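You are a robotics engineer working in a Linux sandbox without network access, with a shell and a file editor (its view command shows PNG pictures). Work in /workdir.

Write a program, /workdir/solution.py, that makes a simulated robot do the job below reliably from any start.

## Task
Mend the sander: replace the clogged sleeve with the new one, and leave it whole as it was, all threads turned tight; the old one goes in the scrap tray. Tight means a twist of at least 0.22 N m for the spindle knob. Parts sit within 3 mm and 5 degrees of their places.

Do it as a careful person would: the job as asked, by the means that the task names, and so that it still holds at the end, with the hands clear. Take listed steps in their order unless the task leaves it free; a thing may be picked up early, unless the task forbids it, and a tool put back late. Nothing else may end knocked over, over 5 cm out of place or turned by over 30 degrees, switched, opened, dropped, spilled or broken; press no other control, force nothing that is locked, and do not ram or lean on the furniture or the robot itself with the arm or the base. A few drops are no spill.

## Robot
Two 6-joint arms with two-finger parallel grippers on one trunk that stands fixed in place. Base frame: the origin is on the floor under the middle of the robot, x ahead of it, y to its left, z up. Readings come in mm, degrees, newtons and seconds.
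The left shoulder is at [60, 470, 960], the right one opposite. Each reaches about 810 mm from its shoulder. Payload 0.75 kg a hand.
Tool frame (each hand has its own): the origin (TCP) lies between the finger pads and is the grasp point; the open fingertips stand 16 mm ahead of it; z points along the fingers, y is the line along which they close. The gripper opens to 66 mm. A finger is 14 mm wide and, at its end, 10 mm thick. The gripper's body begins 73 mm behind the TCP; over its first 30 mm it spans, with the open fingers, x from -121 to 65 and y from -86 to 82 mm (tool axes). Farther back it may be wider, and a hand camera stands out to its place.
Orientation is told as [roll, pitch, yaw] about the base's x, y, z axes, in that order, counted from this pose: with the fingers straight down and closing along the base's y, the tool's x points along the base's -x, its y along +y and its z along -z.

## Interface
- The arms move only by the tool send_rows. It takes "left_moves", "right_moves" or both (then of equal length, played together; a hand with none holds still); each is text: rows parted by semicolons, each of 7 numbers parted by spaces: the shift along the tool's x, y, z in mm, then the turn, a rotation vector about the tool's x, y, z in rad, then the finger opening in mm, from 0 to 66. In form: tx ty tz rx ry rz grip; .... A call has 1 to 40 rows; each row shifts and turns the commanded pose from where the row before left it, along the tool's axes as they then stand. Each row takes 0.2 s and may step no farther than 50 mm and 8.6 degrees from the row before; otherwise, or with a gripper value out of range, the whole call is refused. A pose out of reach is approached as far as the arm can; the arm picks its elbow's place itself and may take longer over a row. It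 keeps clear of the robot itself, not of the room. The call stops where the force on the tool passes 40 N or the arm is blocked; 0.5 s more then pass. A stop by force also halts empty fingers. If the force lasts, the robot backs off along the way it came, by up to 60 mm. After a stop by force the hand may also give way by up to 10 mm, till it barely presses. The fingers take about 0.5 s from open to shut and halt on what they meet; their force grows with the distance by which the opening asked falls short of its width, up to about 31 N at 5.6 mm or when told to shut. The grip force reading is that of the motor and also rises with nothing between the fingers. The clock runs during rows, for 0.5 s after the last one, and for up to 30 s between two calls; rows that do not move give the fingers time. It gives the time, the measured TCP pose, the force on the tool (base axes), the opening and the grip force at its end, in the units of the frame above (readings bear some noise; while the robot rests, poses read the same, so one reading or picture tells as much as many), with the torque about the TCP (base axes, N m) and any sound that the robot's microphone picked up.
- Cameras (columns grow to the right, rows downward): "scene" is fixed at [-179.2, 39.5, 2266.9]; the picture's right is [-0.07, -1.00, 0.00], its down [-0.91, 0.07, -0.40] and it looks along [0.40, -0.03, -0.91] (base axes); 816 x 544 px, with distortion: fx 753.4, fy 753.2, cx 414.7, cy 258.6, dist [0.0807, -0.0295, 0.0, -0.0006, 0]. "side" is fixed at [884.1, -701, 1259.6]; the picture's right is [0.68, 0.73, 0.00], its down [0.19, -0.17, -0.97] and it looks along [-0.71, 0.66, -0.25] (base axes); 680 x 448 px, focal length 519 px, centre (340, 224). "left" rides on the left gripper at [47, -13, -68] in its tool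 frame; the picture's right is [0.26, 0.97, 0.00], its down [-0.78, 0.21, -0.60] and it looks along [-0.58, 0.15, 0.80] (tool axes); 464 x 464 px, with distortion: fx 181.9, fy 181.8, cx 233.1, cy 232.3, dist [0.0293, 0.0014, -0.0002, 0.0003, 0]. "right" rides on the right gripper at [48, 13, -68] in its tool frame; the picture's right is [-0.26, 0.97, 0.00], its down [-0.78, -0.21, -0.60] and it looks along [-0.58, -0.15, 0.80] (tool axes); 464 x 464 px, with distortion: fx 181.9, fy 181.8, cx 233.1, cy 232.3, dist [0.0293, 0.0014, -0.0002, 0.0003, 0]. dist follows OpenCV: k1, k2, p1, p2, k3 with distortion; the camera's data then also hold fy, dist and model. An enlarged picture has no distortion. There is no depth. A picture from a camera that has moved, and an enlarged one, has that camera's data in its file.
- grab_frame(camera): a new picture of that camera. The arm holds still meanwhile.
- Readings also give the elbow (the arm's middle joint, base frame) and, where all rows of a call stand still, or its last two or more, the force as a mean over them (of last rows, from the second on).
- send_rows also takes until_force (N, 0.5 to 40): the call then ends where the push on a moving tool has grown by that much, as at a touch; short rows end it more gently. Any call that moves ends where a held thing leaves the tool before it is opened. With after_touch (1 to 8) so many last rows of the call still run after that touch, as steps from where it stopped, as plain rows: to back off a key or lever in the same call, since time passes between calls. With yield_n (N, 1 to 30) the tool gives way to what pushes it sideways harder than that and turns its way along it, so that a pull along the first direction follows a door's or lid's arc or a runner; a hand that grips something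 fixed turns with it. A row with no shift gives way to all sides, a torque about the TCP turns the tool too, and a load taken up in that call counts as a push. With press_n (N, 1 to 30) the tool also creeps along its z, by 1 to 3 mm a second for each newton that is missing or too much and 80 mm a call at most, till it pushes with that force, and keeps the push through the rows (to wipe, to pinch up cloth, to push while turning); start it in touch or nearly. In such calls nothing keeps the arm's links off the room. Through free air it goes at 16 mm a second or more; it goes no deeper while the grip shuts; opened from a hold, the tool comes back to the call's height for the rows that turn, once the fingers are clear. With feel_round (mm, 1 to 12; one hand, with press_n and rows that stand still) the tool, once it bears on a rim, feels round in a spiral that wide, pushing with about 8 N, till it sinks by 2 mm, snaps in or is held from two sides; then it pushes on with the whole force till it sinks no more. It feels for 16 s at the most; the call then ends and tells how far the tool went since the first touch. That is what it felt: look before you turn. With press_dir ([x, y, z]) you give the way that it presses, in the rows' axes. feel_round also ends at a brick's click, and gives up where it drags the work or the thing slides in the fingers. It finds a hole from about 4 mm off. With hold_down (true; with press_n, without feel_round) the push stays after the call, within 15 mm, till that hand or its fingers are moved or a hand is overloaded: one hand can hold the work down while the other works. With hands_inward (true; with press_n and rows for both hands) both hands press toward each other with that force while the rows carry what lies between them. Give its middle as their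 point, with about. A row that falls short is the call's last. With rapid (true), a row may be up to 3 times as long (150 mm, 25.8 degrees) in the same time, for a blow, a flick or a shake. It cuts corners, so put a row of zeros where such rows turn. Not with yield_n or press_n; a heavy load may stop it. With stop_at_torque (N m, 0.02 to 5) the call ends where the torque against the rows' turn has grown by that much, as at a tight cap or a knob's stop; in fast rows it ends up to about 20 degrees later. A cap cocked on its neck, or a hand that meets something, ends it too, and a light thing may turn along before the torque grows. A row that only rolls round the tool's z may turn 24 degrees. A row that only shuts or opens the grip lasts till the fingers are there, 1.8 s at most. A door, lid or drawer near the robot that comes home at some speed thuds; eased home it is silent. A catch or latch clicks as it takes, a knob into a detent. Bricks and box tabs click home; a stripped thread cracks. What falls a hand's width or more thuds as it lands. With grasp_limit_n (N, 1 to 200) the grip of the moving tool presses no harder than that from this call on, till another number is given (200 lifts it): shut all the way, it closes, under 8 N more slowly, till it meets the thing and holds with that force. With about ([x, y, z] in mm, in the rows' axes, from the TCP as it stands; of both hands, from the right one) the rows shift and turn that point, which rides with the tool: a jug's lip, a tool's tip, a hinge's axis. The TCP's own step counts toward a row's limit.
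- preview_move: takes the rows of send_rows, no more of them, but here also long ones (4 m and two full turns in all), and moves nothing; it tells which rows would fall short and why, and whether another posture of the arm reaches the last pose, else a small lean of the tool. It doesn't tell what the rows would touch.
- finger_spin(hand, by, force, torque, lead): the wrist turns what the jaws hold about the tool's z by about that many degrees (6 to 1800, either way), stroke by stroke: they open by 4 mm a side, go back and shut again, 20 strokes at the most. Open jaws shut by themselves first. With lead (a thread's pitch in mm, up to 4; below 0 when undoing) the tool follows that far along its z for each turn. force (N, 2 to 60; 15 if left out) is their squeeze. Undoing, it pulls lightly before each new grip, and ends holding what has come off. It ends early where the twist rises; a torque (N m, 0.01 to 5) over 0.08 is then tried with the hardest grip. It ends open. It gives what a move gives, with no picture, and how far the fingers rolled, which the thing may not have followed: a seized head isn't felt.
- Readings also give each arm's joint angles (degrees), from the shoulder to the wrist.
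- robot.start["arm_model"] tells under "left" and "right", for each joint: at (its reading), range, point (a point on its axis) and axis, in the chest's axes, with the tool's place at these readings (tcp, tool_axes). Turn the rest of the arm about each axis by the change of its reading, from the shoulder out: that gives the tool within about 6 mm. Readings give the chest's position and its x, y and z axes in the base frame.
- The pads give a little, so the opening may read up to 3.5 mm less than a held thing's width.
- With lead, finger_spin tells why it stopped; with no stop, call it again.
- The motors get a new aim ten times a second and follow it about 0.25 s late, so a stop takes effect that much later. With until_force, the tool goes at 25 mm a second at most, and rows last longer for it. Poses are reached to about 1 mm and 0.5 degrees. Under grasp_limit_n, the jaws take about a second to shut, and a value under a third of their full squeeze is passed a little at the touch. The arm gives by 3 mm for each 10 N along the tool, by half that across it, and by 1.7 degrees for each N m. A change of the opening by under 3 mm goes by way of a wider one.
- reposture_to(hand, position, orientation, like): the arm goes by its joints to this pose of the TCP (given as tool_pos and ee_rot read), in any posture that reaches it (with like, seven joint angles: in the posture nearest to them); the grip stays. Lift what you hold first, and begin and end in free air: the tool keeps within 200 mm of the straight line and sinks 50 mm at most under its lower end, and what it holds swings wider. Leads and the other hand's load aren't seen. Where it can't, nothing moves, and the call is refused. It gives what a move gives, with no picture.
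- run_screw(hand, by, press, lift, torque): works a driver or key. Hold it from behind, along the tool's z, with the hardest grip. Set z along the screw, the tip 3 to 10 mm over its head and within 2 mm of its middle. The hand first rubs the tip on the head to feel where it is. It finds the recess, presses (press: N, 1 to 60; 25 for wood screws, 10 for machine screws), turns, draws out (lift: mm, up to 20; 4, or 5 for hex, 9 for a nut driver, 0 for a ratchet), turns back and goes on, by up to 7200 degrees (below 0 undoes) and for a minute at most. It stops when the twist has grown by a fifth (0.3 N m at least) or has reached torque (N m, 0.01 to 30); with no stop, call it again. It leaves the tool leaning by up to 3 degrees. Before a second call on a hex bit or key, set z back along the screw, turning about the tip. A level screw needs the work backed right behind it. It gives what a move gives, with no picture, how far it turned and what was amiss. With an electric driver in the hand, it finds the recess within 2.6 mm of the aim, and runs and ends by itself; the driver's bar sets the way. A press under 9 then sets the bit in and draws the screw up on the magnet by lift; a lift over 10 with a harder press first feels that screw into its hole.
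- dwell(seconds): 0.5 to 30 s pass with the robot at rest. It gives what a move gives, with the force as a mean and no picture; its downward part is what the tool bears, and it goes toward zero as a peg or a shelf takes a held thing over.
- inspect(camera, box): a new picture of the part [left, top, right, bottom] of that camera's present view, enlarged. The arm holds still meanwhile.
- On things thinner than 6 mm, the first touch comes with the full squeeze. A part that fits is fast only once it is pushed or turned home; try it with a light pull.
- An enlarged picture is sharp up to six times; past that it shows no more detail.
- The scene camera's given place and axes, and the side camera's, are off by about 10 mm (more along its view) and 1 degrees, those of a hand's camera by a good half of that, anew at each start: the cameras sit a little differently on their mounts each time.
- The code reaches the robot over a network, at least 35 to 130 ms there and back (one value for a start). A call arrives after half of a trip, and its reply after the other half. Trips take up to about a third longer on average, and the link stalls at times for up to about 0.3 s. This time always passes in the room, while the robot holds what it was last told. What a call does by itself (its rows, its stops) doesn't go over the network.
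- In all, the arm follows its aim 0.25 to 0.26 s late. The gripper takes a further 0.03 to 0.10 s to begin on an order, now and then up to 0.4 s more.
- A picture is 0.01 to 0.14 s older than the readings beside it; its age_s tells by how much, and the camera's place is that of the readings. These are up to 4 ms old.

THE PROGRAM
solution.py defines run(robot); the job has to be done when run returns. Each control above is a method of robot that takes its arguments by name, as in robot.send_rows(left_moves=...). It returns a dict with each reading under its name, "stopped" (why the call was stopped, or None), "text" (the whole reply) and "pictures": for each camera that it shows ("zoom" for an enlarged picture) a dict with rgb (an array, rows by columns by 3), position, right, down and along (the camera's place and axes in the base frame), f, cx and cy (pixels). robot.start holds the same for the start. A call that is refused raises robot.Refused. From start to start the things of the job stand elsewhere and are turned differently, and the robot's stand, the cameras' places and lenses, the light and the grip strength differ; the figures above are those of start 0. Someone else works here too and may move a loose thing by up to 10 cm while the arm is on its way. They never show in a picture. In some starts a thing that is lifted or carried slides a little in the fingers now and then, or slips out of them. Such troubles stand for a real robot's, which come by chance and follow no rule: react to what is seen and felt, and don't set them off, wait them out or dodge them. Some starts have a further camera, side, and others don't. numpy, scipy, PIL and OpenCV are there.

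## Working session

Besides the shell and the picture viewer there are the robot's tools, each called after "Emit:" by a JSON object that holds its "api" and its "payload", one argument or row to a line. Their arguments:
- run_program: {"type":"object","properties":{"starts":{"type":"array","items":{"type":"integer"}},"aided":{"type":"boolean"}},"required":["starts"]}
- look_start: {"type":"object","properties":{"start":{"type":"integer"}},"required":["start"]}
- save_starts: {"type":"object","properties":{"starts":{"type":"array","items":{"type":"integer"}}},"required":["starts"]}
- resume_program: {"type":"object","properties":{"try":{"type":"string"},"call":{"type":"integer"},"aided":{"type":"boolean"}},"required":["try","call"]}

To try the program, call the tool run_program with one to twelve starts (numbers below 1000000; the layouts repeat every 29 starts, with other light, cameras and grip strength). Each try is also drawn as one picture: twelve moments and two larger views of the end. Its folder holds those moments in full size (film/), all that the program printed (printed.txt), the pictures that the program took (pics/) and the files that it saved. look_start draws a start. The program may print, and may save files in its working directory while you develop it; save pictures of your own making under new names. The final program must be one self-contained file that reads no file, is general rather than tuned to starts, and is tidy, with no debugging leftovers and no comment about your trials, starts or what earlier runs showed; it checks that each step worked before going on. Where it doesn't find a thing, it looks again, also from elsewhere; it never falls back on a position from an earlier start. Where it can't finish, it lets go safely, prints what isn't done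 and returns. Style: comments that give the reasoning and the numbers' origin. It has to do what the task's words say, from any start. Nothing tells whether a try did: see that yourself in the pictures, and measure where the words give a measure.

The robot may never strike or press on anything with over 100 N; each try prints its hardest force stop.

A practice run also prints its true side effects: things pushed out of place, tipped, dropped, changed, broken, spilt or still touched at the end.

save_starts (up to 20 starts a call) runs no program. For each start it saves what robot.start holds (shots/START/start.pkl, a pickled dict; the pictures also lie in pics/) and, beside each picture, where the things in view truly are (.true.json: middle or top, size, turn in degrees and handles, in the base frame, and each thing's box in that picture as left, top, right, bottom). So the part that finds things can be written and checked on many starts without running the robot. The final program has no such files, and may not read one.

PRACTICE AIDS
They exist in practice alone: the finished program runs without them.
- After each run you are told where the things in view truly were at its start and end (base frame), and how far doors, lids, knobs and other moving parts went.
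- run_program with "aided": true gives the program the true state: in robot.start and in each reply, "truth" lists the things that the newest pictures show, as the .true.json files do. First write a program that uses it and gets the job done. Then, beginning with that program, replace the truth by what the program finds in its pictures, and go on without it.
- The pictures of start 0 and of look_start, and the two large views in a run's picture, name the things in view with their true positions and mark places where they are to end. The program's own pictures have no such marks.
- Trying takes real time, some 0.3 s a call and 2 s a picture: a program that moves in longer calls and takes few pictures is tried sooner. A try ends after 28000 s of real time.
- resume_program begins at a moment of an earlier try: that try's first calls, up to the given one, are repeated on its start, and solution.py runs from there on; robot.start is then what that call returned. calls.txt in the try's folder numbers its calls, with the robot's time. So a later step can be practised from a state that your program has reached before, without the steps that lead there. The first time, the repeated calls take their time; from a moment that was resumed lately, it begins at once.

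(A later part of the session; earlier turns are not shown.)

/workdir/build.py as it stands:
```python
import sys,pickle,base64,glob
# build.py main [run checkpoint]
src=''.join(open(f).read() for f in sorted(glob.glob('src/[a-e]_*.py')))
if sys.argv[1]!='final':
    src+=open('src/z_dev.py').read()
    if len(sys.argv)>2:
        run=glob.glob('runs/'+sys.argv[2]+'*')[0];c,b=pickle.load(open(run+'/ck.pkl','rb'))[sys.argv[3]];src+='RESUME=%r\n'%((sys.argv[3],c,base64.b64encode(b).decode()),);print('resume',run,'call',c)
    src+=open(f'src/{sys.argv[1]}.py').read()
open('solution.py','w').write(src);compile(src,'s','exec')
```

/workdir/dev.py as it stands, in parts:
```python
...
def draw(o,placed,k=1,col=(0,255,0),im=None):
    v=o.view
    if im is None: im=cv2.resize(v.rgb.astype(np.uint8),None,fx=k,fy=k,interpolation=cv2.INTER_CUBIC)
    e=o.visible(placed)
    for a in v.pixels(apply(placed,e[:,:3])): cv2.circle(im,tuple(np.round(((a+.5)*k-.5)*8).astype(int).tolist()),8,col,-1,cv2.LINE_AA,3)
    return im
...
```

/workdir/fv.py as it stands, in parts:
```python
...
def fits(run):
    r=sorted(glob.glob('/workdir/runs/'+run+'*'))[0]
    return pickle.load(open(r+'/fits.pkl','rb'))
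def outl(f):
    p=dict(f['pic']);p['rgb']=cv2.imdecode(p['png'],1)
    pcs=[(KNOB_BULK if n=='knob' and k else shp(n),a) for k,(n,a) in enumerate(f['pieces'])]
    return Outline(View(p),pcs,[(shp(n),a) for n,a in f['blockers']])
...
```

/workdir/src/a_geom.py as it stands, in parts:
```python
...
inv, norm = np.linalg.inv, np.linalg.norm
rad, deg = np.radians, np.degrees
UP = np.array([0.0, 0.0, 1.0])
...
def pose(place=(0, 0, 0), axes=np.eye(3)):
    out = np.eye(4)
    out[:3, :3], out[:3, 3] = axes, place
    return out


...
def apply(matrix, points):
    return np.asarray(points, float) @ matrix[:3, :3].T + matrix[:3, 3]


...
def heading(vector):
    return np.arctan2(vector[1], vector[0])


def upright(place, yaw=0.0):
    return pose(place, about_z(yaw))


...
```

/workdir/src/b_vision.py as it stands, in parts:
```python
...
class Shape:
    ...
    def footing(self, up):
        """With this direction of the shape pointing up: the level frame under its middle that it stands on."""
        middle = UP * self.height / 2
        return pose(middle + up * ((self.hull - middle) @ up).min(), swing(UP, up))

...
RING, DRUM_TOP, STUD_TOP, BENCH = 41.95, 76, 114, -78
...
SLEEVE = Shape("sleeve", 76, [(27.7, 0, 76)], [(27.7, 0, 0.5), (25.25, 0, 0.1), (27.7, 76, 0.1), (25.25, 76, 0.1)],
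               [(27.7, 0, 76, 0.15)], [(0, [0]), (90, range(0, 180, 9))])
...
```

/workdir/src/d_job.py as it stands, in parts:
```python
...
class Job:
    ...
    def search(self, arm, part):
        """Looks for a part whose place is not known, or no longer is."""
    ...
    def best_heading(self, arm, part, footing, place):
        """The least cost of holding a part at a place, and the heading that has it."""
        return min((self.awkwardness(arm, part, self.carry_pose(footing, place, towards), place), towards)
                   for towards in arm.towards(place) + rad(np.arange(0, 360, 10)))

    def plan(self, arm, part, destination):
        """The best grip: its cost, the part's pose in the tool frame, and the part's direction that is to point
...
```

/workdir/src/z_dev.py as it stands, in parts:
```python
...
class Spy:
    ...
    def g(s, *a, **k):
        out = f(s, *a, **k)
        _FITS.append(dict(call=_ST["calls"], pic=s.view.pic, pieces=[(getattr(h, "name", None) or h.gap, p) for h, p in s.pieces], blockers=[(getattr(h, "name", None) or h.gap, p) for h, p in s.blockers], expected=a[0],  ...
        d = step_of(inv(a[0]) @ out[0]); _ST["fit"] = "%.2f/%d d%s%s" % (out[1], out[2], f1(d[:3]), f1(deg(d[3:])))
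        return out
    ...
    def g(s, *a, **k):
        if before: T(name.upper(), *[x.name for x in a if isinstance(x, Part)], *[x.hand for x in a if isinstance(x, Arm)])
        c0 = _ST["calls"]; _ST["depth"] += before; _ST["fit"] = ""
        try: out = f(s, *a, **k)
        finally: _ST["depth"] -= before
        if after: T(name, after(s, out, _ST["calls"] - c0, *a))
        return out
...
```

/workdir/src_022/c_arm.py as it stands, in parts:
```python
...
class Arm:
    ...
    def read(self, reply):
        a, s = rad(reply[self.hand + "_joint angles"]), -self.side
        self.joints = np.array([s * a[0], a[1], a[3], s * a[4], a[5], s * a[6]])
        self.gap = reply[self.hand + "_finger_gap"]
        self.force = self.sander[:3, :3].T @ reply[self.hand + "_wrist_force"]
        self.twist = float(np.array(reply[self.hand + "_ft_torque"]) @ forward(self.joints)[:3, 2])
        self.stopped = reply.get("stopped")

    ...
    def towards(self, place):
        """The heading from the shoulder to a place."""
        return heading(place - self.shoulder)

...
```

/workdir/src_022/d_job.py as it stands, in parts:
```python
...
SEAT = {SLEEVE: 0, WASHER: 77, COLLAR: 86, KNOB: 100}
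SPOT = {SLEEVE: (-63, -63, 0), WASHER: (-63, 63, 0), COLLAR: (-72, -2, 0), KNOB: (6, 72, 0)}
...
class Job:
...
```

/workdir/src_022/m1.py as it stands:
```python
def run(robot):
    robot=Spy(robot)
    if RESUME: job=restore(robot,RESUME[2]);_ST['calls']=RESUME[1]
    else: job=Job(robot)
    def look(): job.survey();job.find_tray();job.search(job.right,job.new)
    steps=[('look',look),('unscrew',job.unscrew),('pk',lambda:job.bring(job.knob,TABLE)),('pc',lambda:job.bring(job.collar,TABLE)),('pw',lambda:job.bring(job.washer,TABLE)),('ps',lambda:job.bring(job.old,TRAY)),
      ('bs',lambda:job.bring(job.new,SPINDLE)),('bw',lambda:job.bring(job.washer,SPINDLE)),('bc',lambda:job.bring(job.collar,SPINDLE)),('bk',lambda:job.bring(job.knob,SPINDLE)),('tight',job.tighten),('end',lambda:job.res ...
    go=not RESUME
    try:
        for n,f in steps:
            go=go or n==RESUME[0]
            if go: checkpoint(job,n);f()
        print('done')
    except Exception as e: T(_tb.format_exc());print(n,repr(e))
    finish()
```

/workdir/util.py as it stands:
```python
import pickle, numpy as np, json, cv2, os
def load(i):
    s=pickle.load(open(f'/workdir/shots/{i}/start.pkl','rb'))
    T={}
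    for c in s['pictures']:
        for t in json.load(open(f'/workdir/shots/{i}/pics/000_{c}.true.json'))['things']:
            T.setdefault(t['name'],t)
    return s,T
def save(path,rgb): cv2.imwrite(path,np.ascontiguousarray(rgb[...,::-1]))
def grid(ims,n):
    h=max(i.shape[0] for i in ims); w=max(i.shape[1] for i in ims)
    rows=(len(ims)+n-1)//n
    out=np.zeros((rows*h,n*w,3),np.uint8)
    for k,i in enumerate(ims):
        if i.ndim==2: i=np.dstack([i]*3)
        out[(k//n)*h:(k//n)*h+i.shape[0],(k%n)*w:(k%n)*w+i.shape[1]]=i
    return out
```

```bash
cd /workdir && cat src/z_dev.py src/m1.py t4.py dev.py tt.sh st.py fv.py
```

```text
# ================================================================ development hooks
import pickle, time as _time, sys as _sys, traceback as _tb, base64 as _b64
np.set_printoptions(suppress=True, linewidth=200, precision=2)
_F = open("trace.txt", "w"); _FITS = []; _ST = dict(calls=0, time=0, truth={}, depth=0)
def T(*a): print("%5.1f #%d" % (_ST["time"], _ST["calls"]), "  " * _ST["depth"], *a, file=_F, flush=True)
def f1(v, n=1): return "[" + ",".join("%.*f" % (n, x) for x in np.ravel(v)) + "]"
class Spy:
    def __init__(s, r):
        s.r = r; s.start = r.start; s.Refused = r.Refused; s.note(r.start)
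    def note(s, got):
        _ST["time"] = got.get("time", _ST["time"])
        if "left_finger_gap" in got: _ST["gap"] = {h: got[h + "_finger_gap"] for h in ("left", "right")}
        for t in got.get("truth") or []: _ST["truth"][t["name"]] = t
    def __getattr__(s, n):
        def call(**k):
            if n == "send_rows" and _ST.get("drop") is not None:
                key = [x for x in k if x.endswith("_moves")][0]; R = [r.split() for r in k[key].split(";")]
                if float(R[0][6]) == 0 and any(float(x) for r in R for x in r[:6]):
                    if _ST["drop"] < len(R):
                        gap = _ST["gap"][key[:-6]]
                        for r in R[_ST["drop"]:]: r[6] = "%.1f" % min(66, gap + 7)
                        k[key] = ";".join(" ".join(r) for r in R); T("INJECT row", _ST["drop"], "of", len(R)); _ST["drop"] = None; _ST["dropped"] = True
                    else: _ST["drop"] -= len(R)
            got = getattr(s.r, n)(**k); _ST["calls"] += 1; s.note(got)
            if got.get("stopped"): T("STOP", got["stopped"][:150])
            return got
        return call
_vi = View.__init__
def _v(s, pic): _vi(s, pic); s.pic = pic
View.__init__ = _v
def _rec(name):
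    f = getattr(Outline, name)
    def g(s, *a, **k):
        out = f(s, *a, **k)
        _FITS.append(dict(call=_ST["calls"], pic=s.view.pic, pieces=[(getattr(h, "name", None) or h.gap, p) for h, p in s.pieces], blockers=[(getattr(h, "name", None) or h.gap, p) for h, p in s.blockers], expected=a[0], out=out))
        d = step_of(inv(a[0]) @ out[0]); _ST["fit"] = "%.2f/%d d%s%s" % (out[1], out[2], f1(d[:3]), f1(deg(d[3:])))
        return out
    setattr(Outline, name, g)
_rec("fit")
def _tr(name):
    t = _ST["truth"].get({"washer": "drum washer", "collar": "spacer collar", "knob": "spindle knob"}.get(name, name)); s = _ST["truth"].get("spindle sander")
    if not t or not s: return ""
    W = pose([*s["centre"][:2], 966], about_z(rad(s["yaw"] + 90))); p = apply(inv(W), t["centre"]); p[2] = (t["foot_top_z"][0] - 966) if t["tilt"] < 2 else p[2] - t["size"][2] / 2
    return "TRUE%s y%d t%s" % (f1(p, 0), (t["yaw"] - s["yaw"] - 90) % 72, t["tilt"])
def _pp(p): return "%s %s y%d l%.1f %s" % (p.name, f1(p.place), deg(yaw_of(p.pose)) % 72, lean(p.pose), _tr(p.name))
def _as(a): return "tip%s gap %.1f/%.0f F%s tw%.2f q%s" % (f1(apply(a.tool, TIP)), a.gap, getattr(a, "gf", 0), f1(a.force, 0), a.twist, f1(deg(a.joints), 0))
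def _wrap(cls, name, after=None, before=False):
    if not hasattr(cls, name): return
    f = getattr(cls, name)
    def g(s, *a, **k):
        if before: T(name.upper(), *[x.name for x in a if isinstance(x, Part)], *[x.hand for x in a if isinstance(x, Arm)])
        c0 = _ST["calls"]; _ST["depth"] += before; _ST["fit"] = ""
        try: out = f(s, *a, **k)
        finally: _ST["depth"] -= before
        if after: T(name, after(s, out, _ST["calls"] - c0, *a))
        return out
    setattr(cls, name, g)
_wrap(Job, "sight", lambda s, o, n, arm, *a: "%s %s patch%s" % (o, _ST["fit"], f1(arm.patch[:3])))
_wrap(Job, "spot", lambda s, o, n, arm, v, p, *a: "%s %s %s" % (o, _ST["fit"], _pp(p)))
_wrap(Job, "check_grasp", lambda s, o, n, arm, *a: "%s %s %s" % (o, _ST["fit"], _pp(arm.held)))
_wrap(Arm, "settle", lambda s, o, n, g, w=0, p=TIP, *a: "%s n=%d %s %s" % (o, n, f1(s.miss(g, p)), _as(s)))
_wrap(Arm, "grip", lambda s, o, n, *a: _as(s))
_wrap(Job, "stroke", lambda s, o, n, *a: "%.0f %s" % (o, _as(s.left)))
_wrap(Job, "lower", lambda s, o, n, arm, *a: "n=%d %.1f at%s %s" % (n, o, f1(arm.carried), _as(arm)))
_wrap(Job, "feel_in", lambda s, o, n, arm, *a: "%s n=%d at%s %s" % (o, n, f1(arm.carried), _as(arm)))
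_wrap(Job, "search", lambda s, o, n, arm, p: "n=%d %s" % (n, _pp(p)))
_wrap(Job, "find_tray", lambda s, o, n: "n=%d %s" % (n, f1(s.tray.place)))
_wrap(Job, "plan", lambda s, o, n, arm, p, *a: "%s cost %.1f" % (arm.hand, o[0]) + ("" if o[1] is None else " q%s local %.0f up%s" % (f1(deg(arm.joints_for(p.pose @ inv(o[1]))), 0), deg(np.arctan2(-o[1][0, 2], -o[1][2, 2])), f1(o[2], 2))))
_sc = scan; _SCANS = []
def scan(v, c, sh, b, g):
    n = len(_FITS); o = _sc(v, c, sh, b, g); best = max(_FITS[n:], key=lambda f: f["out"][1] ** 2 * f["out"][2] ** .5)["out"]; del _FITS[n:]
    _SCANS.append(dict(call=_ST["calls"], pic=v.pic, camera=c, shape=sh.name, blockers=[(getattr(h, "name", None) or h.gap, p) for h, p in b], guesses=g, truth=dict(_ST["truth"])))
    T("scan", len(g), f1(np.mean([x[:3, 3] for x in g], 0), 0), "%.2f/%d" % best[1:], f1((c @ best[0])[:3, 3], 0), "l%.0f" % lean(c @ best[0]), len(o)); return o
_RING = []
_fo = Arm.follow
def _f2(s, path, **k):
    try: return _fo(s, path, **k)
    finally: _RING.append("#%d n%d want%s aim%s q%s F%s" % (_ST["calls"], len(path), f1(deg(path[-1])), f1(deg(s.aim)), f1(deg(s.joints)), f1(s.force, 0))); del _RING[:-9]
Arm.follow = _f2
_se = Arm.settle
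def _s2(s, *a, **k):
    ok = False
    try: ok = _se(s, *a, **k); return ok
    finally:
        if not ok and "tries" not in k and len(a) < 4: [T("   move", x) for x in _RING]
Arm.settle = _s2
_ft = fit_tray
def fit_tray(v, c, b, a):
    o = _ft(v, c, b, a); T("fit_tray", f1(a), None if o is None else f1(o[:3, 3]), _tr("scrap tray")); return o
_mi = Trouble.__init__
def _m(s, *a): _mi(s, *a); T("!!!", type(s).__name__, *a)
Trouble.__init__ = _m
_ar = Arm.read
def _r(s, reply): _ar(s, reply); s.gf = reply[s.hand + "_grip_force"]
Arm.read = _r
_wrap(Job, "rise", lambda s, o, n, arm, *a: "n=%d %s" % (n, _as(arm)))
_wrap(Job, "take_bearings", lambda s, o, n, arm, *a: "mount%s zero%s" % (f1(arm.mount[:3, 3]), f1(deg(arm.zero))))
for _n in "pick put_down thread_on unscrew tighten recover let_go".split(): _wrap(Job, _n, None, True)
import io as _io
_SHAPES = dict(SCRAP_TRAY=SCRAP_TRAY, SLEEVE=SLEEVE, WASHER=WASHER, COLLAR=COLLAR, KNOB=KNOB, Job=Job, Arm=Arm, Part=Part, Camera=Camera, View=View)
class _P(pickle.Pickler):
    def persistent_id(s, o):
        if isinstance(o, Spy): return "robot"
        if isinstance(o, np.ndarray) and o.size > 5000: return "none"
        return next((k for k, v in _SHAPES.items() if v is o), None)
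_CK = {}
def checkpoint(job, name):
    b = _io.BytesIO(); _P(b).dump(job); _CK[name] = (_ST["calls"], b.getvalue()); T("CHECKPOINT", name, "zero", f1(deg(job.left.zero)), f1(deg(job.right.zero)))
def restore(robot, blob):
    class U(pickle.Unpickler):
        def persistent_load(s, k): return robot if k == "robot" else _SHAPES.get(k)
    return U(_io.BytesIO(_b64.b64decode(blob))).load()
def finish():
    for f in _FITS + _SCANS:
        if "rgb" in f["pic"] and "png" not in f["pic"]: f["pic"]["png"] = cv2.imencode(".png", f["pic"]["rgb"])[1]
    for f in _FITS + _SCANS: f["pic"].pop("rgb", None)
    pickle.dump(_SCANS, open("scans.pkl", "wb"))
    pickle.dump(_FITS, open("fits.pkl", "wb")); pickle.dump(_CK, open("ck.pkl", "wb"))
RESUME = None
def run(robot):
    robot=Spy(robot);job=Job(robot)
    def look(): job.survey();job.find_tray();job.search(job.right,job.new);job.call_up(job.right)
    steps=[('look',look),('pk',lambda:job.bring(job.knob,TABLE)),('pc',lambda:job.bring(job.collar,TABLE)),('pw',lambda:job.bring(job.washer,TABLE)),('ps',lambda:job.bring(job.old,TRAY)),
      ('bs',lambda:job.bring(job.new,SPINDLE)),('bw',lambda:job.bring(job.washer,SPINDLE)),('bc',lambda:job.bring(job.collar,SPINDLE)),('tight',job.tighten),('end',lambda:job.rest(job.left))]
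    try:
        for n,f in steps:
            T("CHECKPOINT",n);f()
        print('done %.2f'%job.twist)
    except Exception as e: T(_tb.format_exc());print(n,repr(e))
    finish()
# offline plan check on the layouts
from dev import *
for f in ('c_arm','d_job'): exec(open(f'/workdir/src/{f}.py').read())
class R: pass
for i in range(29):
    s,T=load(i);r=R();r.start=s;j=Job(r);S=T['spindle sander'];W=upright([*S['centre'][:2],966],rad(S['yaw']+90));j.left.sander=j.right.sander=W
    j.new.pose=pose(apply(inv(W),T['new sleeve']['centre'])-38*UP);j.tray=apply(inv(W),T['tray']['top']);out=[];t=time.time()
    def P(arm,p,d):
        c,h,t=j.plan(arm,p,np.array(d,float));g=inv(j.grip_pose(p,h,t))@p.pose;c2,h2=j.best_heading(arm,p,g,np.array(d,float));out.append('%4.0f/%d %+3.0f%+3.0f'%(c,t,deg(h-arm.towards(p.place)),deg(h2-arm.towards(np.array(d)))));p.pose=pose(d);p.mounted=False
    for p in (j.knob,j.collar,j.washer,j.old): P(j.left,p,SPOT[p.shape])
    P(j.right,j.old,j.tray);P(j.right,j.new,SPOT[SLEEVE])
    for p in (j.new,j.washer,j.collar,j.knob): P(j.left,p,UP*SEAT[p.shape])
    print('%2d'%i,'|'.join(out[:1]+out[3:]))
print(time.time()-t)
import sys,glob,time
from util import *
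for f in ('a_geom','b_vision'): exec(open(f'/workdir/src/{f}.py').read())
np.set_printoptions(suppress=True,linewidth=170,precision=2)
def draw(o,placed,k=1,col=(0,255,0),im=None):
    v=o.view
    if im is None: im=cv2.resize(v.rgb.astype(np.uint8),None,fx=k,fy=k,interpolation=cv2.INTER_CUBIC)
    e=o.visible(placed)
    for a in v.pixels(apply(placed,e[:,:3])): cv2.circle(im,tuple(np.round(((a+.5)*k-.5)*8).astype(int).tolist()),8,col,-1,cv2.LINE_AA,3)
    return im
def fkq(q,h='left'):
    q=rad(q);s=-1 if h=='left' else 1
    R=about_z(s*q[0])@about_y(q[1]);p=np.array([60,-s*470,960.])+R@[59.55,0,300]
    R=R@about_y(q[3]);p=p+R@[0,0,300];R=R@about_z(s*q[4])@about_y(q[5])@about_z(s*q[6])
    return pose(p+R@[0,0,199.7],R)
def log(r): return pickle.load(open(f'/workdir/runs/{r}/log.pkl','rb'))
# tt.sh run pattern before after
grep -v "sight True" runs/$1/trace.txt | grep "^ *[0-9.]* #" | cut -c1-${5:-180} | grep -m1 -B$3 -A$4 -- "$2"
import sys,re,glob,numpy as np
rows={}
for run in sys.argv[1:]:
  for d in sorted(glob.glob('runs/'+run+'*')):
    for l in open(d+'/trace.txt'):
        m=re.search(r'#(\d+) +(sight|spot|check_grasp) (True|False) ([\d.]+)/(\d+) d\[(.*?)\]\[(.*?)\](.*)',l)
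        if not m: continue
        kind=m[2]; rest=m[8]; dd=np.array(eval(m[6])); rr=np.array(eval(m[7]))
        name='' if kind=='sight' else re.match(r' ([a-z ]+) \[',rest)[1]
        err=0
        t=re.search(r'\[([-\d.,]+)\] y.*TRUE\[([-\d.,]+)\]',rest)
        if t:
            a,b=np.array(eval(t[1])),np.array(eval(t[2])); err=np.linalg.norm(a-b) if np.linalg.norm(b[:2])<120 else 0
        rows.setdefault((kind,name),[]).append((float(m[4]),int(m[5]),np.linalg.norm(dd),np.linalg.norm(rr),err,m[3]=='True',d[5:]+'#'+m[1]))
for k,v in sorted(rows.items()):
    ok=[x for x in v if x[5]];a=np.array([x[:5] for x in ok])
    print(k,len(v),'fail',len(v)-len(ok),'share',np.percentile(a[:,0],[0,2,10,50]).round(2),'n',int(a[:,1].min()),'d',np.percentile(a[:,2],[50,98,100]).round(1),'r',np.percentile(a[:,3],[50,98,100]).round(1),'err',np.percentile(a[:,4],[50,98,100]).round(1),'| low',min(ok)[6],'d',max(ok,key=lambda x:x[2])[6],'err',max(ok,key=lambda x:x[4])[6])
# fv.py run:call ... : draw fits
from dev import *
SH={s.name:s for s in (SANDER,SLEEVE,WASHER,COLLAR,KNOB)}
def shp(n): return SH.get(n) or (Fingers(n) if not isinstance(n,str) else globals()[n.upper()])
def fits(run):
    r=sorted(glob.glob('/workdir/runs/'+run+'*'))[0]
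    return pickle.load(open(r+'/fits.pkl','rb'))
def outl(f):
    p=dict(f['pic']);p['rgb']=cv2.imdecode(p['png'],1)
    pcs=[(KNOB_BULK if n=='knob' and k else shp(n),a) for k,(n,a) in enumerate(f['pieces'])]
    return Outline(View(p),pcs,[(shp(n),a) for n,a in f['blockers']])
if __name__=='__main__':
    ims=[]
    for a in sys.argv[1:]:
        r,c=a.split(':');f=[f for f in fits(r) if f['call']==int(c)][-1];o=outl(f);k=480/o.view.size[0]
        im=draw(o,f['out'][0],k);cv2.putText(im,'%s %.2f/%d'%(a,f['out'][1],f['out'][2]),(5,15),0,.5,(255,255,0),1);ims.append(im)
    save('v/f.png',grid(ims,3))
```

```bash
cd /workdir && mkdir -p src_old && mv src/e[0-9]*.py src/exp_*.py src_old/ && cat > t4.py <<'EOF'
# offline plan check on the layouts
from dev import *
for f in ('c_arm','d_job'): exec(open(f'/workdir/src/{f}.py').read())
class R: pass
def job_of(i):
    s,T=load(i);r=R();r.start=s;j=Job(r);S=T['spindle sander'];W=upright([*S['centre'][:2],966],rad(S['yaw']+90));j.left.sander=j.right.sander=W
    j.new.pose=pose(apply(inv(W),T['new sleeve']['centre'])-38*UP);t=apply(inv(W),T['tray']['top']);j.tray.pose=upright([*t[:2],BENCH+4],rad(T['tray']['yaw']-S['yaw']-90))
    return j
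if __name__=='__main__':
  for i in range(29):
    j=job_of(i);out=[];t=time.time()
    def P(arm,p,d):
        d=np.array(d,float);c,g,up=j.plan(arm,p,d)
        if g is None: out.append('  IMPOSSIBLE   ')
        else:
            tool=p.pose@inv(g);c2,h2=j.best_heading(arm,p,g@p.shape.footing(up),d)
            out.append('%4.0f/%2.0f %+4.0f%+4.0f'%(c,deg(np.arccos(-tool[2,2])),(deg(heading(tool[:3,1])-np.pi/2-arm.towards(p.place))+180)%360-180,(deg(h2-arm.towards(d))+180)%360-180))
        p.pose=pose(d);p.mounted=False
    for p in (j.knob,j.collar,j.washer,j.old): P(j.left,p,SPOT[p.shape])
    P(j.right,j.old,j.tray.place);P(j.right,j.new,SPOT[SLEEVE])
    for p in (j.new,j.washer,j.collar,j.knob): P(j.left,p,UP*SEAT[p.shape])
    print('%2d'%i,'|'.join(out),'%.1f'%(time.time()-t))
EOF
python t4.py
```

```text
 0    5/26   +4 -30|   8/26   -0 +30|   6/26   -0  +0|   2/20   -0 +30|   4/32   +4 -10|   7/32  -13  +0|   2/20  +11  +0|   5/26   -2  +0|   8/32   +7  +0|   6/26  -41  +0 5.5
 1    4/26  +18 -20|   9/32   +4 +20|   8/26   +4 +10|   3/26   +4 +30|   0/26   +1  +0|   1/26   +6  +0|   2/26  +23  +0|   6/26  +16  +0|   9/32  +21  +0|   3/26  -24  +0 6.0
 2    4/26  +10 -20|   8/32   -4 +10|   7/26   -4  +0|   2/26   -4 +20|   0/26   +0  +0|   0/26   -3  +0|   2/26  +15  +0|   6/26   +6  +0|   8/32  +12  +0|   4/26  -33  +0 6.0
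 3    6/26   -8 -40|   6/26   -2 +20|   8/26   -2 -20|   1/20   -2 +20|   1/32   -0  +0|   2/32   +5  +0|   1/20  +18  +0|   6/26  -16  +0|   6/26  +22  +0|   7/26  -52  +0 6.6
 4    4/26  +13 -20|   9/32   -1 +10|   6/26   -1 +10|   2/20   -1 +20|   6/38   -4 -10|   4/38   +6  +0|   2/20  +19  +0|   6/26  +10  +0|   9/32  +16  +0|   4/26  -30  +0 5.2
 5    5/26   +5 -30|   8/32   +1 +10|   5/26   +1  +0|   2/20   +1 +30|   6/38   +1 -10|   7/38  -26  +0|   2/20  +13  +0|   5/26   +0  +0|   8/32   +8  +0|   5/26  -39  +0 5.5
 6    4/26   +9 -20|   8/32   -5 +10|   7/26   -5  +0|   2/20   -5 +20|   1/32   +0  +0|   3/26   +3  +0|   2/20  +15  +0|   6/26   +5  +0|   8/32  +12  +0|   4/26  -34  +0 4.8
 7    5/26   +7 -30|   8/32   +3 +10|   6/26   +3  +0|   2/20   +3 +30|   0/26   +4  +0|   0/26   -3  +0|   2/20  +13  +0|   5/26   +2  +0|   8/32   +9  +0|   5/26  -37  +0 4.4
 8    4/26  +12 -20|   9/32   -2 +10|   6/26   -2 +10|   2/20   -2 +20|   0/20   -5  +0|   0/20   +0  +0|   2/20  +19  +0|   6/26   +9  +0|   9/32  +16  +0|   4/26  -31  +0 5.5
 9    2/26   -5 -10|  12/32   -3 +30|   8/26   -3 +30|   3/20   -3 +30|   1/32   +4  +0|   1/32   -3  +0|   3/20  +36  +0|   8/26  +32  +0|  12/32  +36  +0|   2/26   -9  +0 5.4
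10    2/26   -9 -10|  11/32   +3 +30|   9/26   +3 +20|   3/20   +3 +30|   0/20   +1  +0|   1/20   +4  +0|   3/20  +32  +0|   7/26  +26  +0|  11/32  +30  +0|   2/26  -14  +0 4.8
11    7/26   -8 -40|   6/26   -2 +20|   8/26   -2 -20|   1/20   -2 +20|   5/38   +1  +0|   4/38  -11  +0|   1/20  +19  +0|   6/26  -16  +0|   6/26  +23  +0|   7/26  -52  +0 5.2
12    5/26   +5 -30|   8/26   +1 +30|   6/26   +1  +0|   2/20   +1 +30|   2/32   +4  +0|   6/32  -34  +0|   2/20  +31  +0|   5/26   -0  +0|   8/32   +7  +0|   5/26  -39  +0 4.7
13    4/26  +13 -20|   9/32   -1 +20|   6/26   -1 +10|   2/20   -1 +20|  22/50   -5 -30|  17/50  -20  +0|   2/20  +20  +0|   6/26  +10  +0|   9/32  +17  +0|   4/26  -29  +0 4.2
14    5/26   +5 -30|   8/26   +1 +30|   5/26   +1  +0|   1/20   +1 +30|   3/26   +3 -20|   0/26   +1  +0|   2/20  +31  +0|   5/26   -0  +0|   8/32   +7  +0|   5/26  -39  +0 4.5
15    6/26   -5 -40|   6/26   +1 +20|   6/26   +1 -10|   1/26   +1 +10|   4/26   -4 -20|   0/20   +2  +0|   1/26  +11  +0|   6/26  -12  +0|   7/26  +26  +0|   6/26  -48  +0 4.4
16    8/26  -12 -50|   6/26   +4 +20|   7/26   +4 -20|   1/20   +4 +10|   3/32   -5  +0|   3/32   +4  +0|   0/20  +14  +0|   7/26  -21  +0|   6/26  +18  +0|   8/26  -57  +0 4.8
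17    5/26   +7 -30|   8/32   +3 +10|   6/26   +3  +0|   2/20   +3 +30|   2/32   -4  +0|   2/32   +4  +0|   2/20  +13  +0|   5/26   +2  +0|   8/32   +9  +0|   5/26  -36  +0 4.3
18    4/26  +16 -20|   9/32   +2 +20|   6/26   +2 +10|   2/20   +2 +20|   5/26   -0 -30|   3/20  +39  +0|   2/20  +22  +0|   6/26  +13  +0|   9/32  +19  +0|   4/26  -27  +0 5.5
19    8/26  -12 -50|   6/26   +4 +20|   7/26   +4 -20|   1/20   +4 +10|   2/32   +1  +0|   2/32   -9  +0|   0/20  +15  +0|   7/26  -21  +0|   6/26  +19  +0|   8/26  -57  +0 6.3
20    2/26   -6 -10|  11/32   -4 +30|   8/26   -4 +30|   3/20   -4 +30|   3/26   +3 -20|   6/26  -36  +0|   3/20  +35  +0|   8/26  +30  +0|  11/32  +34  +0|   2/26  -11  +0 5.8
21    3/26   -9 -10|  11/32   +3 +30|   9/26   +3 +20|   3/20   +3 +30|   5/38   +1 -10|   4/38   +3  +0|   3/20  +33  +0|   8/26  +27  +0|  11/32  +31  +0|   2/26  -15  +0 6.1
22    4/26  +14 -20|   9/32   -0 +20|   6/26   -0 +10|   2/20   -0 +20|   0/26   +1  +0|   5/32   -2  +0|   2/20  +20  +0|   6/26  +11  +0|   9/32  +17  +0|   4/26  -29  +0 5.7
23    3/26  -12 -20|  11/32   -0 +30|   7/26   -0 +20|   3/20   -0 +30|   1/32   +4  +0|   2/32   -5  +0|   3/20  +30  +0|   7/26  +23  +0|  10/32  +28  +0|   3/26  -18  +0 5.1
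24    2/26   -6 -10|  11/32   -4 +30|   8/26   -4 +30|   3/20   -4 +30|   0/20   +2  +0|   0/20   +2  +0|   3/20  +35  +0|   8/26  +31  +0|  11/32  +34  +0|   2/26  -10  +0 5.2
25    5/26   +5 -30|   8/32   +1 +10|   5/26   +1  +0|   2/20   +1 +30|   4/32   -4  +0|   5/38   -8  +0|   2/20  +12  +0|   5/26   +0  +0|   8/32   +8  +0|   5/26  -39  +0 4.9
26    2/26   -5 -10|  12/32   -3 +30|   8/26   -3 +30|   3/20   -3 +30|   0/20   -4  +0|   0/20   +3  +0|   3/20  +36  +0|   8/26  +32  +0|  12/32  +36  +0|   2/26  -10  +0 4.7
27    7/26   -7 -40|   6/26   -1 +20|   8/26   -1 -10|   1/20   -1 +20|   6/38   +3 -10|   3/38   +4  +0|   1/20  +21  +0|   6/26  -14  +0|   7/26  +25  +0|   7/26  -51  +0 4.1
28    5/26   +5 -30|   8/26   +1 +30|   5/26   +1  +0|   2/20   +1 +30|   1/26   -3 -10|   1/26   +3  +0|   2/20  +31  +0|   5/26   -0  +0|   8/32   +7  +0|   5/26  -39  +0 4.5
```

```bash
cd /workdir && python build.py m1
```

```text
(no output)
```

Emit:
{"api": "run_program", "payload": {
  "starts": [9,10],
  "aided": true
}}

```text
start 9: the program ran to its end; ended at 714 s after 677 calls; force stops 0; side effects: none; picture: runs/024_start9/film.png
truly, at the start (base frame, mm): spindle sander middle [404.0, 136.0, 984.0], turned -67.0 degrees; new sleeve middle [330.0, -68.0, 926.0], turned -38.0 degrees; drum washer middle [404.0, 136.0, 1047.0], turned -67.0 degrees; spacer collar middle [404.0, 136.0, 1059.0], turned -67.0 degrees; spindle knob middle [404.0, 136.0, 1076.0], turned -67.0 degrees; clogged sleeve middle [404.0, 136.0, 1004.0], turned -67.0 degrees; tray top [422.0, -212.0, 892.0], turned -84.0 degrees; scrap tray middle [422.0, -212.0, 903.0], turned -84.0 degrees; hand brush middle [590.0, -650.0, 939.0], turned -85.0 degrees
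truly, at the end (base frame, mm): spindle sander middle [402.0, 137.0, 984.0], turned -67.0 degrees; new sleeve middle [402.0, 137.0, 1004.0], turned -56.0 degrees; drum washer middle [403.0, 137.0, 1047.0], turned -65.0 degrees; spacer collar middle [403.0, 137.0, 1059.0], turned -65.0 degrees; spindle knob middle [402.0, 137.0, 1076.0], turned -34.0 degrees; clogged sleeve middle [421.0, -211.0, 930.0], turned -61.0 degrees; tray top [422.0, -212.0, 892.0], turned -84.0 degrees; scrap tray middle [422.0, -212.0, 903.0], turned -84.0 degrees; hand brush middle [590.0, -650.0, 939.0], turned -85.0 degrees
Trying again: the clogged sleeve is not where it should be
done 0.43

start 10: the program ran to its end; ended at 729 s after 666 calls; force stops 0; side effects: none; picture: runs/024_start10/film.png
truly, at the start (base frame, mm): spindle sander middle [377.0, 84.0, 984.0], turned -78.0 degrees; new sleeve middle [412.0, -80.0, 926.0], turned -2.0 degrees; drum washer middle [377.0, 84.0, 1047.0], turned -78.0 degrees; spacer collar middle [377.0, 84.0, 1059.0], turned -78.0 degrees; spindle knob middle [377.0, 84.0, 1076.0], turned -78.0 degrees; clogged sleeve middle [377.0, 84.0, 1004.0], turned -78.0 degrees; tray top [334.0, -219.0, 892.0], turned -68.0 degrees; scrap tray middle [334.0, -219.0, 903.0], turned -68.0 degrees; hand brush middle [540.0, -700.0, 939.0], turned -85.0 degrees
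truly, at the end (base frame, mm): spindle sander middle [382.0, 96.0, 984.0], turned -71.0 degrees; new sleeve middle [382.0, 96.0, 1004.0], turned 2.0 degrees; drum washer middle [382.0, 96.0, 1047.0], turned -75.0 degrees; spacer collar middle [382.0, 96.0, 1059.0], turned -80.0 degrees; spindle knob middle [382.0, 96.0, 1076.0], turned -52.0 degrees; clogged sleeve middle [333.0, -224.0, 930.0], turned -80.0 degrees; tray top [334.0, -219.0, 892.0], turned -68.0 degrees; scrap tray middle [334.0, -219.0, 903.0], turned -68.0 degrees; hand brush middle [540.0, -700.0, 939.0], turned -85.0 degrees
done 0.46
```

```bash
cd /workdir && ./tt.sh 024_start9 '!!!' 14 16 220; echo; grep -c . runs/024_start10/trace.txt; grep -E "F\[-?[0-9]{2}|,-?[0-9]{2},-?[0-9]+\] tw|,-?[0-9]{2}\] tw" runs/024_start10/trace.txt | cut -c1-170 | head -50
```

```text
280.9 #245    lower n=8 -1.0 at[-62.4,-62.3,-1.0] tip[-61.2,-63.6,43.6] gap 53.9/9 F[-0,4,5] tw0.06 q[-58,22,68,14,76,-34]
281.8 #246    grip tip[-66.8,-64.7,37.3] gap 65.8/0 F[1,3,-1] tw0.00 q[-58,23,68,14,76,-34]
283.6 #248    settle True n=2 [0.8,5.9,0.8] tip[-60.5,-64.0,39.7] gap 65.8/0 F[0,-0,-1] tw-0.03 q[-58,23,68,14,76,-33]
287.7 #252    rise n=4 tip[-61.4,-62.0,101.0] gap 65.8/0 F[-1,5,-3] tw-0.02 q[-58,23,57,14,86,-32]
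287.7 #254    spot True 0.94/169 d[-1.3,-0.2,0.4][0.5,-0.3,0.0] clogged sleeve [-62.7,-61.3,-0.5] y23 l0.6 TRUE[-62,-62,0] y6 t0
287.7 #254  plan right cost 1.7 q[62,32,57,-2,56,0] local 32 up[0.00,0.00,1.00]
293.1 #255  settle True n=1 [3.6,4.8,0.9] tip[37.9,341.9,170.7] gap 65.8/0 F[0,0,-1] tw0.01 q[0,-18,91,-0,109,0]
293.1 #255  settle True n=0 [3.6,4.8,0.9] tip[37.9,341.9,170.7] gap 65.8/0 F[0,0,-1] tw0.01 q[0,-18,91,-0,109,0]
293.1 #255  PICK clogged sleeve right
293.1 #255    plan right cost 1.7 q[62,32,57,-2,56,0] local 32 up[0.00,0.00,1.00]
298.9 #256    settle True n=1 [5.4,5.2,1.3] tip[-57.2,-63.7,92.6] gap 66.0/0 F[-2,-1,1] tw0.02 q[62,34,44,-3,68,0]
299.7 #257    settle True n=1 [1.6,3.8,0.5] tip[-58.6,-59.0,94.0] gap 66.0/0 F[1,2,1] tw0.00 q[62,34,44,-2,67,-0]
299.7 #259    sight False 0.51/82 d[0.4,-0.0,2.1][-1.5,4.8,-1.7] patch[0.5,-2.4,9.9]
299.7 #259    spot False 0.18/32 d[-4.6,-6.2,1.2][-0.7,-0.4,-0.0] clogged sleeve [-62.7,-61.3,-0.5] y23 l0.6 TRUE[-62,-62,0] y6 t0
299.7 #259    !!! Mishap the clogged sleeve is not where it should be
299.7 #259  RECOVER clogged sleeve
306.9 #264    rise n=5 tip[-60.1,-60.9,163.0] gap 66.0/0 F[3,2,2] tw0.02 q[62,36,28,-2,77,-1]
307.7 #265    grip tip[-59.5,-60.5,161.5] gap 66.0/0 F[3,2,2] tw-0.03 q[62,36,28,-2,77,-1]
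307.7 #267    scan 76 [0,-0,60] 0.68/125 [-15,7,103] l23 0
307.7 #269    scan 294 [-66,-43,-1] 0.91/144 [-65,-61,37] l2 1
307.7 #269    search n=4 clogged sleeve [-64.2,-60.4,-0.6] y71 l1.6 TRUE[-62,-62,0] y6 t0
307.7 #269  plan right cost 1.5 q[62,31,58,-5,56,3] local 32 up[0.00,0.00,1.00]
307.7 #269  PICK clogged sleeve right
307.7 #269    plan right cost 1.5 q[62,31,58,-5,56,3] local 32 up[0.00,0.00,1.00]
318.7 #271    settle True n=2 [2.0,3.9,0.8] tip[-62.3,-60.9,94.3] gap 66.0/0 F[3,3,0] tw-0.01 q[62,33,45,-5,67,3]
318.7 #271    settle True n=0 [2.0,3.9,0.8] tip[-62.3,-60.9,94.3] gap 66.0/0 F[3,3,0] tw-0.01 q[62,33,45,-5,67,3]
318.7 #273    spot True 0.96/172 d[-1.2,-0.7,-1.4][0.0,-1.3,0.0] clogged sleeve [-63.5,-60.7,-2.0] y71 l1.3 TRUE[-62,-62,0] y6 t0
318.7 #273    plan right cost 1.6 q[62,30,59,-5,56,4] local 32 up[0.00,0.00,1.00]
318.7 #273    settle True n=0 [3.4,7.2,0.5] tip[-57.8,-58.9,93.8] gap 66.0/0 F[3,3,0] tw-0.01 q[62,33,45,-5,67,3]
323.1 #275    settle True n=2 [0.8,0.0,0.6] tip[-61.4,-58.6,78.6] gap 66.0/0 F[6,4,2] tw-0.00 q[62,30,52,-4,62,3]
323.1 #277    spot True 0.94/170 d[0.2,-1.0,-0.5][0.1,-1.0,0.0] clogged sleeve [-61.7,-60.6,-2.5] y71 l1.0 TRUE[-62,-62,0] y6 t0

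544
118.5 #79    stroke -287 tip[-0.1,-2.7,106.6] gap 35.9/32 F[2,-4,10] tw-0.01 q[-50,34,33,-3,112,-147]
```

```bash
cd /workdir && head -22 runs/024_start9/trace.txt | cut -c1-200; python fv.py 024_start9:259; python - <<'EOF'
from fv import *
F=fits('024_start9')
ims=[]
for f in F:
    if f['call'] in (259,) or f['call']<16 and f['call']>8:
        o=outl(f);k=480/o.view.size[0]
        im=draw(o,f['out'][0],k);cv2.putText(im,'%d %.2f/%d'%(f['call'],f['out'][1],f['out'][2]),(5,15),0,.5,(255,255,0),1);ims.append(im)
save('v/f.png',grid(ims[-6:],3))
EOF
```

```text
  0.0 #0  CHECKPOINT look
  6.2 #2  settle True n=1 [0.2,2.8,0.6] tip[53.3,362.0,170.9] gap 66.0/0 F[2,-2,2] tw-0.02 q[0,-19,91,-0,109,0]
  6.2 #2  settle True n=0 [0.2,2.8,0.6] tip[53.3,362.0,170.9] gap 66.0/0 F[2,-2,2] tw-0.02 q[0,-19,91,-0,109,0]
  6.2 #3  find_tray n=2 [-125.6,-328.0,-74.0]
  6.2 #5  scan 189 [-149,-157,-52] 0.00/0 [-206,-235,-43] l6 0
 11.3 #6  settle True n=1 [2.1,4.5,1.3] tip[-172.9,-123.3,175.5] gap 66.0/0 F[-4,-2,-4] tw0.00 q[60,14,54,-1,95,0]
 11.3 #6  settle True n=0 [2.1,4.5,1.3] tip[-172.9,-123.3,175.5] gap 66.0/0 F[-4,-2,-4] tw0.00 q[60,14,54,-1,95,0]
 11.3 #7  sight True 0.85/293 d[-0.3,-0.7,2.0][0.9,-2.9,4.1] patch[-2.0,-16.5,-4.8]
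 11.3 #7  take_bearings mount[47.3,13.2,-76.7] zero[-0.9,-1.2,0.4,-0.3,1.4,0.5]
 15.7 #8  settle True n=1 [4.9,2.7,0.6] tip[-256.4,-178.1,147.3] gap 66.0/0 F[3,2,2] tw0.01 q[64,-3,82,-1,83,-0]
 15.7 #8  settle True n=0 [4.9,2.7,0.6] tip[-256.4,-178.1,147.3] gap 66.0/0 F[3,2,2] tw0.01 q[64,-3,82,-1,83,-0]
 15.7 #9  sight True 0.72/271 d[-0.9,-0.7,1.1][0.0,0.2,-0.6] patch[0.5,-2.4,9.9]
 15.7 #11  scan 189 [-170,-143,-52] 0.86/158 [-154,-160,-41] l0 2
 15.7 #11  search n=8 new sleeve [-154.3,-159.5,-79.0] y71 l0.3 TRUE[-148,-159,-78] y11 t0
 15.7 #11  CHECKPOINT pk
 15.7 #11  UNSCREW
 24.2 #12    settle True n=1 [5.2,0.7,1.6] tip[-375.7,-503.7,178.6] gap 66.0/0 F[-2,0,-3] tw0.03 q[0,-21,92,1,108,-0]
 24.2 #12    settle True n=0 [5.2,0.7,1.6] tip[-375.7,-503.7,178.6] gap 66.0/0 F[-2,0,-3] tw0.03 q[0,-21,92,1,108,-0]
 27.2 #13    settle True n=1 [3.3,2.6,0.2] tip[-31.5,87.7,182.6] gap 66.0/0 F[-1,3,-2] tw0.01 q[-46,-2,74,0,90,-0]
 27.2 #13    settle True n=0 [3.3,2.6,0.2] tip[-31.5,87.7,182.6] gap 66.0/0 F[-1,3,-2] tw0.01 q[-46,-2,74,0,90,-0]
 27.2 #14    sight True 0.95/310 d[0.2,0.0,-1.7][3.6,-2.8,-2.4] patch[-0.1,-4.3,-10.5]
 27.2 #14    take_bearings mount[43.7,-2.2,-69.4] zero[-1.0,-0.7,-1.1,-1.2,-0.7,-0.6]
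```

View /workdir/v/f.png

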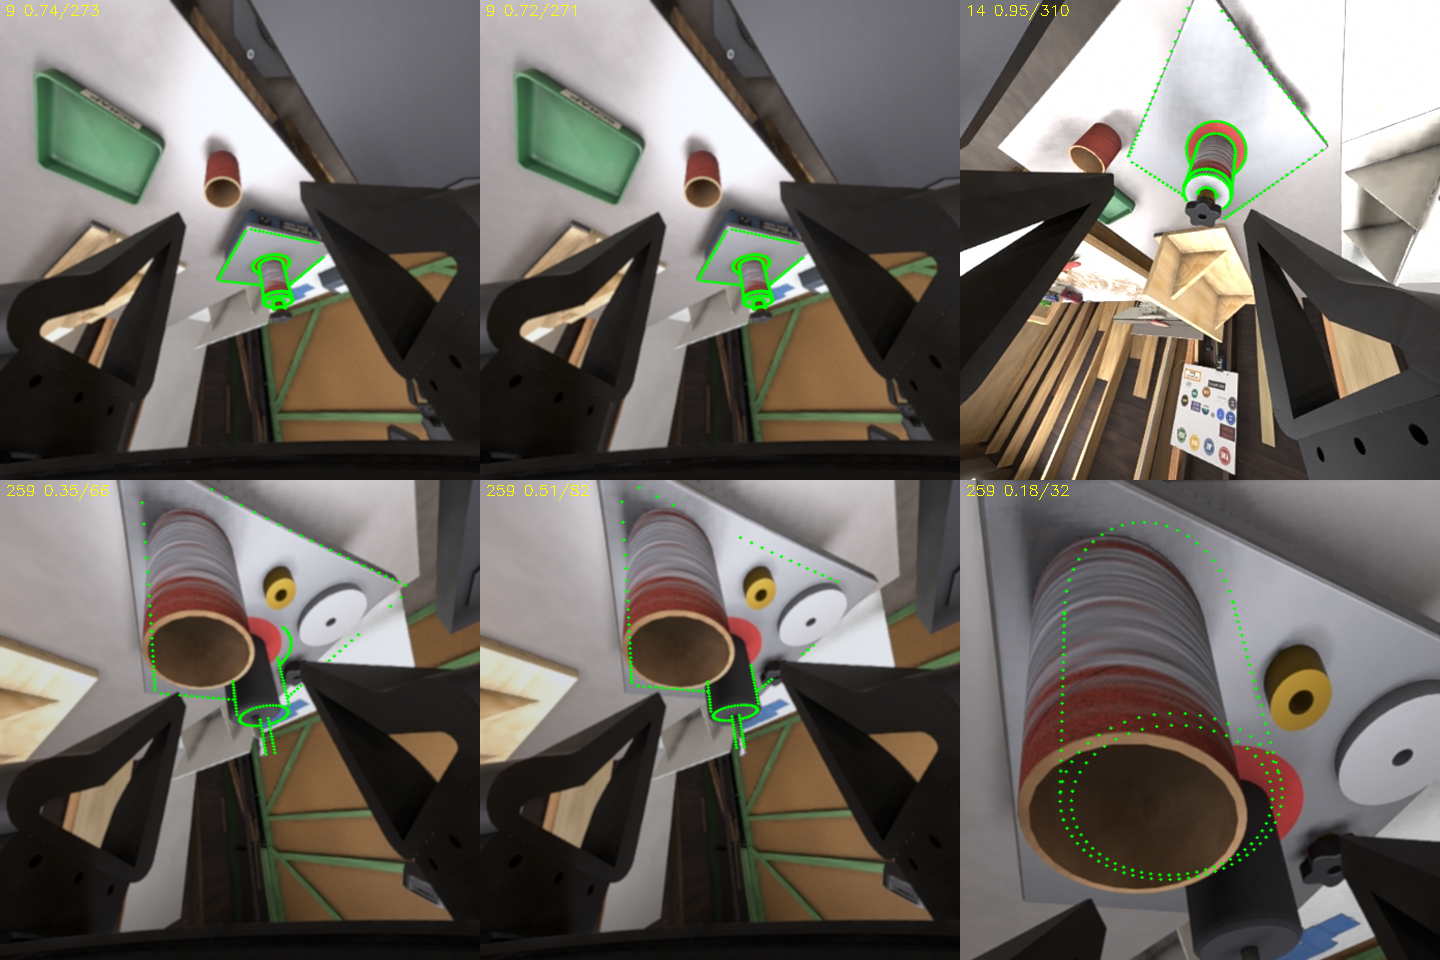

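```bash
cd /workdir && grep -E "sight|CHECK|UNSCREW|PICK|THREAD|PUT" runs/024_start10/trace.txt | awk '{print}' | python3 -c "
import sys,re
for l in sys.stdin:
    m=re.search(r'd\[(.*?)\]\[(.*?)\] patch\[(.*?)\]',l)
    if not m: print(l.strip()[:60]);continue
    d=eval(m[1]);r=eval(m[2])
    if max(map(abs,d))>3 or max(map(abs,r))>1.5: print(l.strip()[:120])
"; ls runs/024_start10; sed -n 1,3p runs/024_start10/calls.txt | cut -c1-200
```

```text
0.0 #0  CHECKPOINT look
10.8 #6  CHECKPOINT pk
10.8 #6  UNSCREW
19.1 #9    sight True 0.96/315 d[0.0,-0.2,-0.4][-1.5,2.7,-0.0] patch[2.7,-0.0,1.2]
125.1 #85  PICK knob left
138.5 #100  PUT_DOWN left
156.6 #119  CHECKPOINT pc
156.6 #119  PICK collar left
182.1 #145  PUT_DOWN left
199.2 #162  CHECKPOINT pw
199.2 #162  PICK washer left
236.4 #197  PUT_DOWN left
251.6 #213  CHECKPOINT ps
251.6 #213  PICK clogged sleeve left
275.7 #237  PUT_DOWN left
300.1 #258  PICK clogged sleeve right
316.9 #274    sight True 0.45/59 d[1.7,3.4,2.8][-1.7,2.0,-3.1] patch[-0.1,0.4,0.0]
323.8 #279  PUT_DOWN right
342.3 #296  CHECKPOINT bs
342.3 #296  PICK new sleeve right
366.9 #319  PUT_DOWN right
371.5 #324    sight True 0.87/97 d[-0.9,-1.0,3.4][-0.1,-0.0,-0.6] patch[0.6,1.2,-1.7]
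391.3 #341  PICK new sleeve left
406.1 #355  THREAD_ON left
442.1 #401  CHECKPOINT bw
442.1 #401  PICK washer left
460.3 #418  THREAD_ON left
490.6 #455  CHECKPOINT bc
490.6 #455  PICK collar left
514.6 #479  THREAD_ON left
523.5 #486    sight True 0.97/258 d[-4.3,3.1,0.0][0.8,1.9,0.1] patch[0.1,-1.1,0.9]
552.2 #526  CHECKPOINT tight
552.2 #526    PICK knob left
570.2 #546    THREAD_ON left
615.9 #599    sight True 0.83/153 d[6.9,8.0,1.0][0.2,-0.6,0.6] patch[-5.2,-8.6,-0.5]
723.2 #663  CHECKPOINT end
calls.txt
ck.pkl
film
film.png
fits.pkl
pics
printed.txt
scans.pkl
solution.py
trace.txt
1 0.9 s grab_frame
2 4.1 s grab_frame
3 4.3 s grab_frame
```

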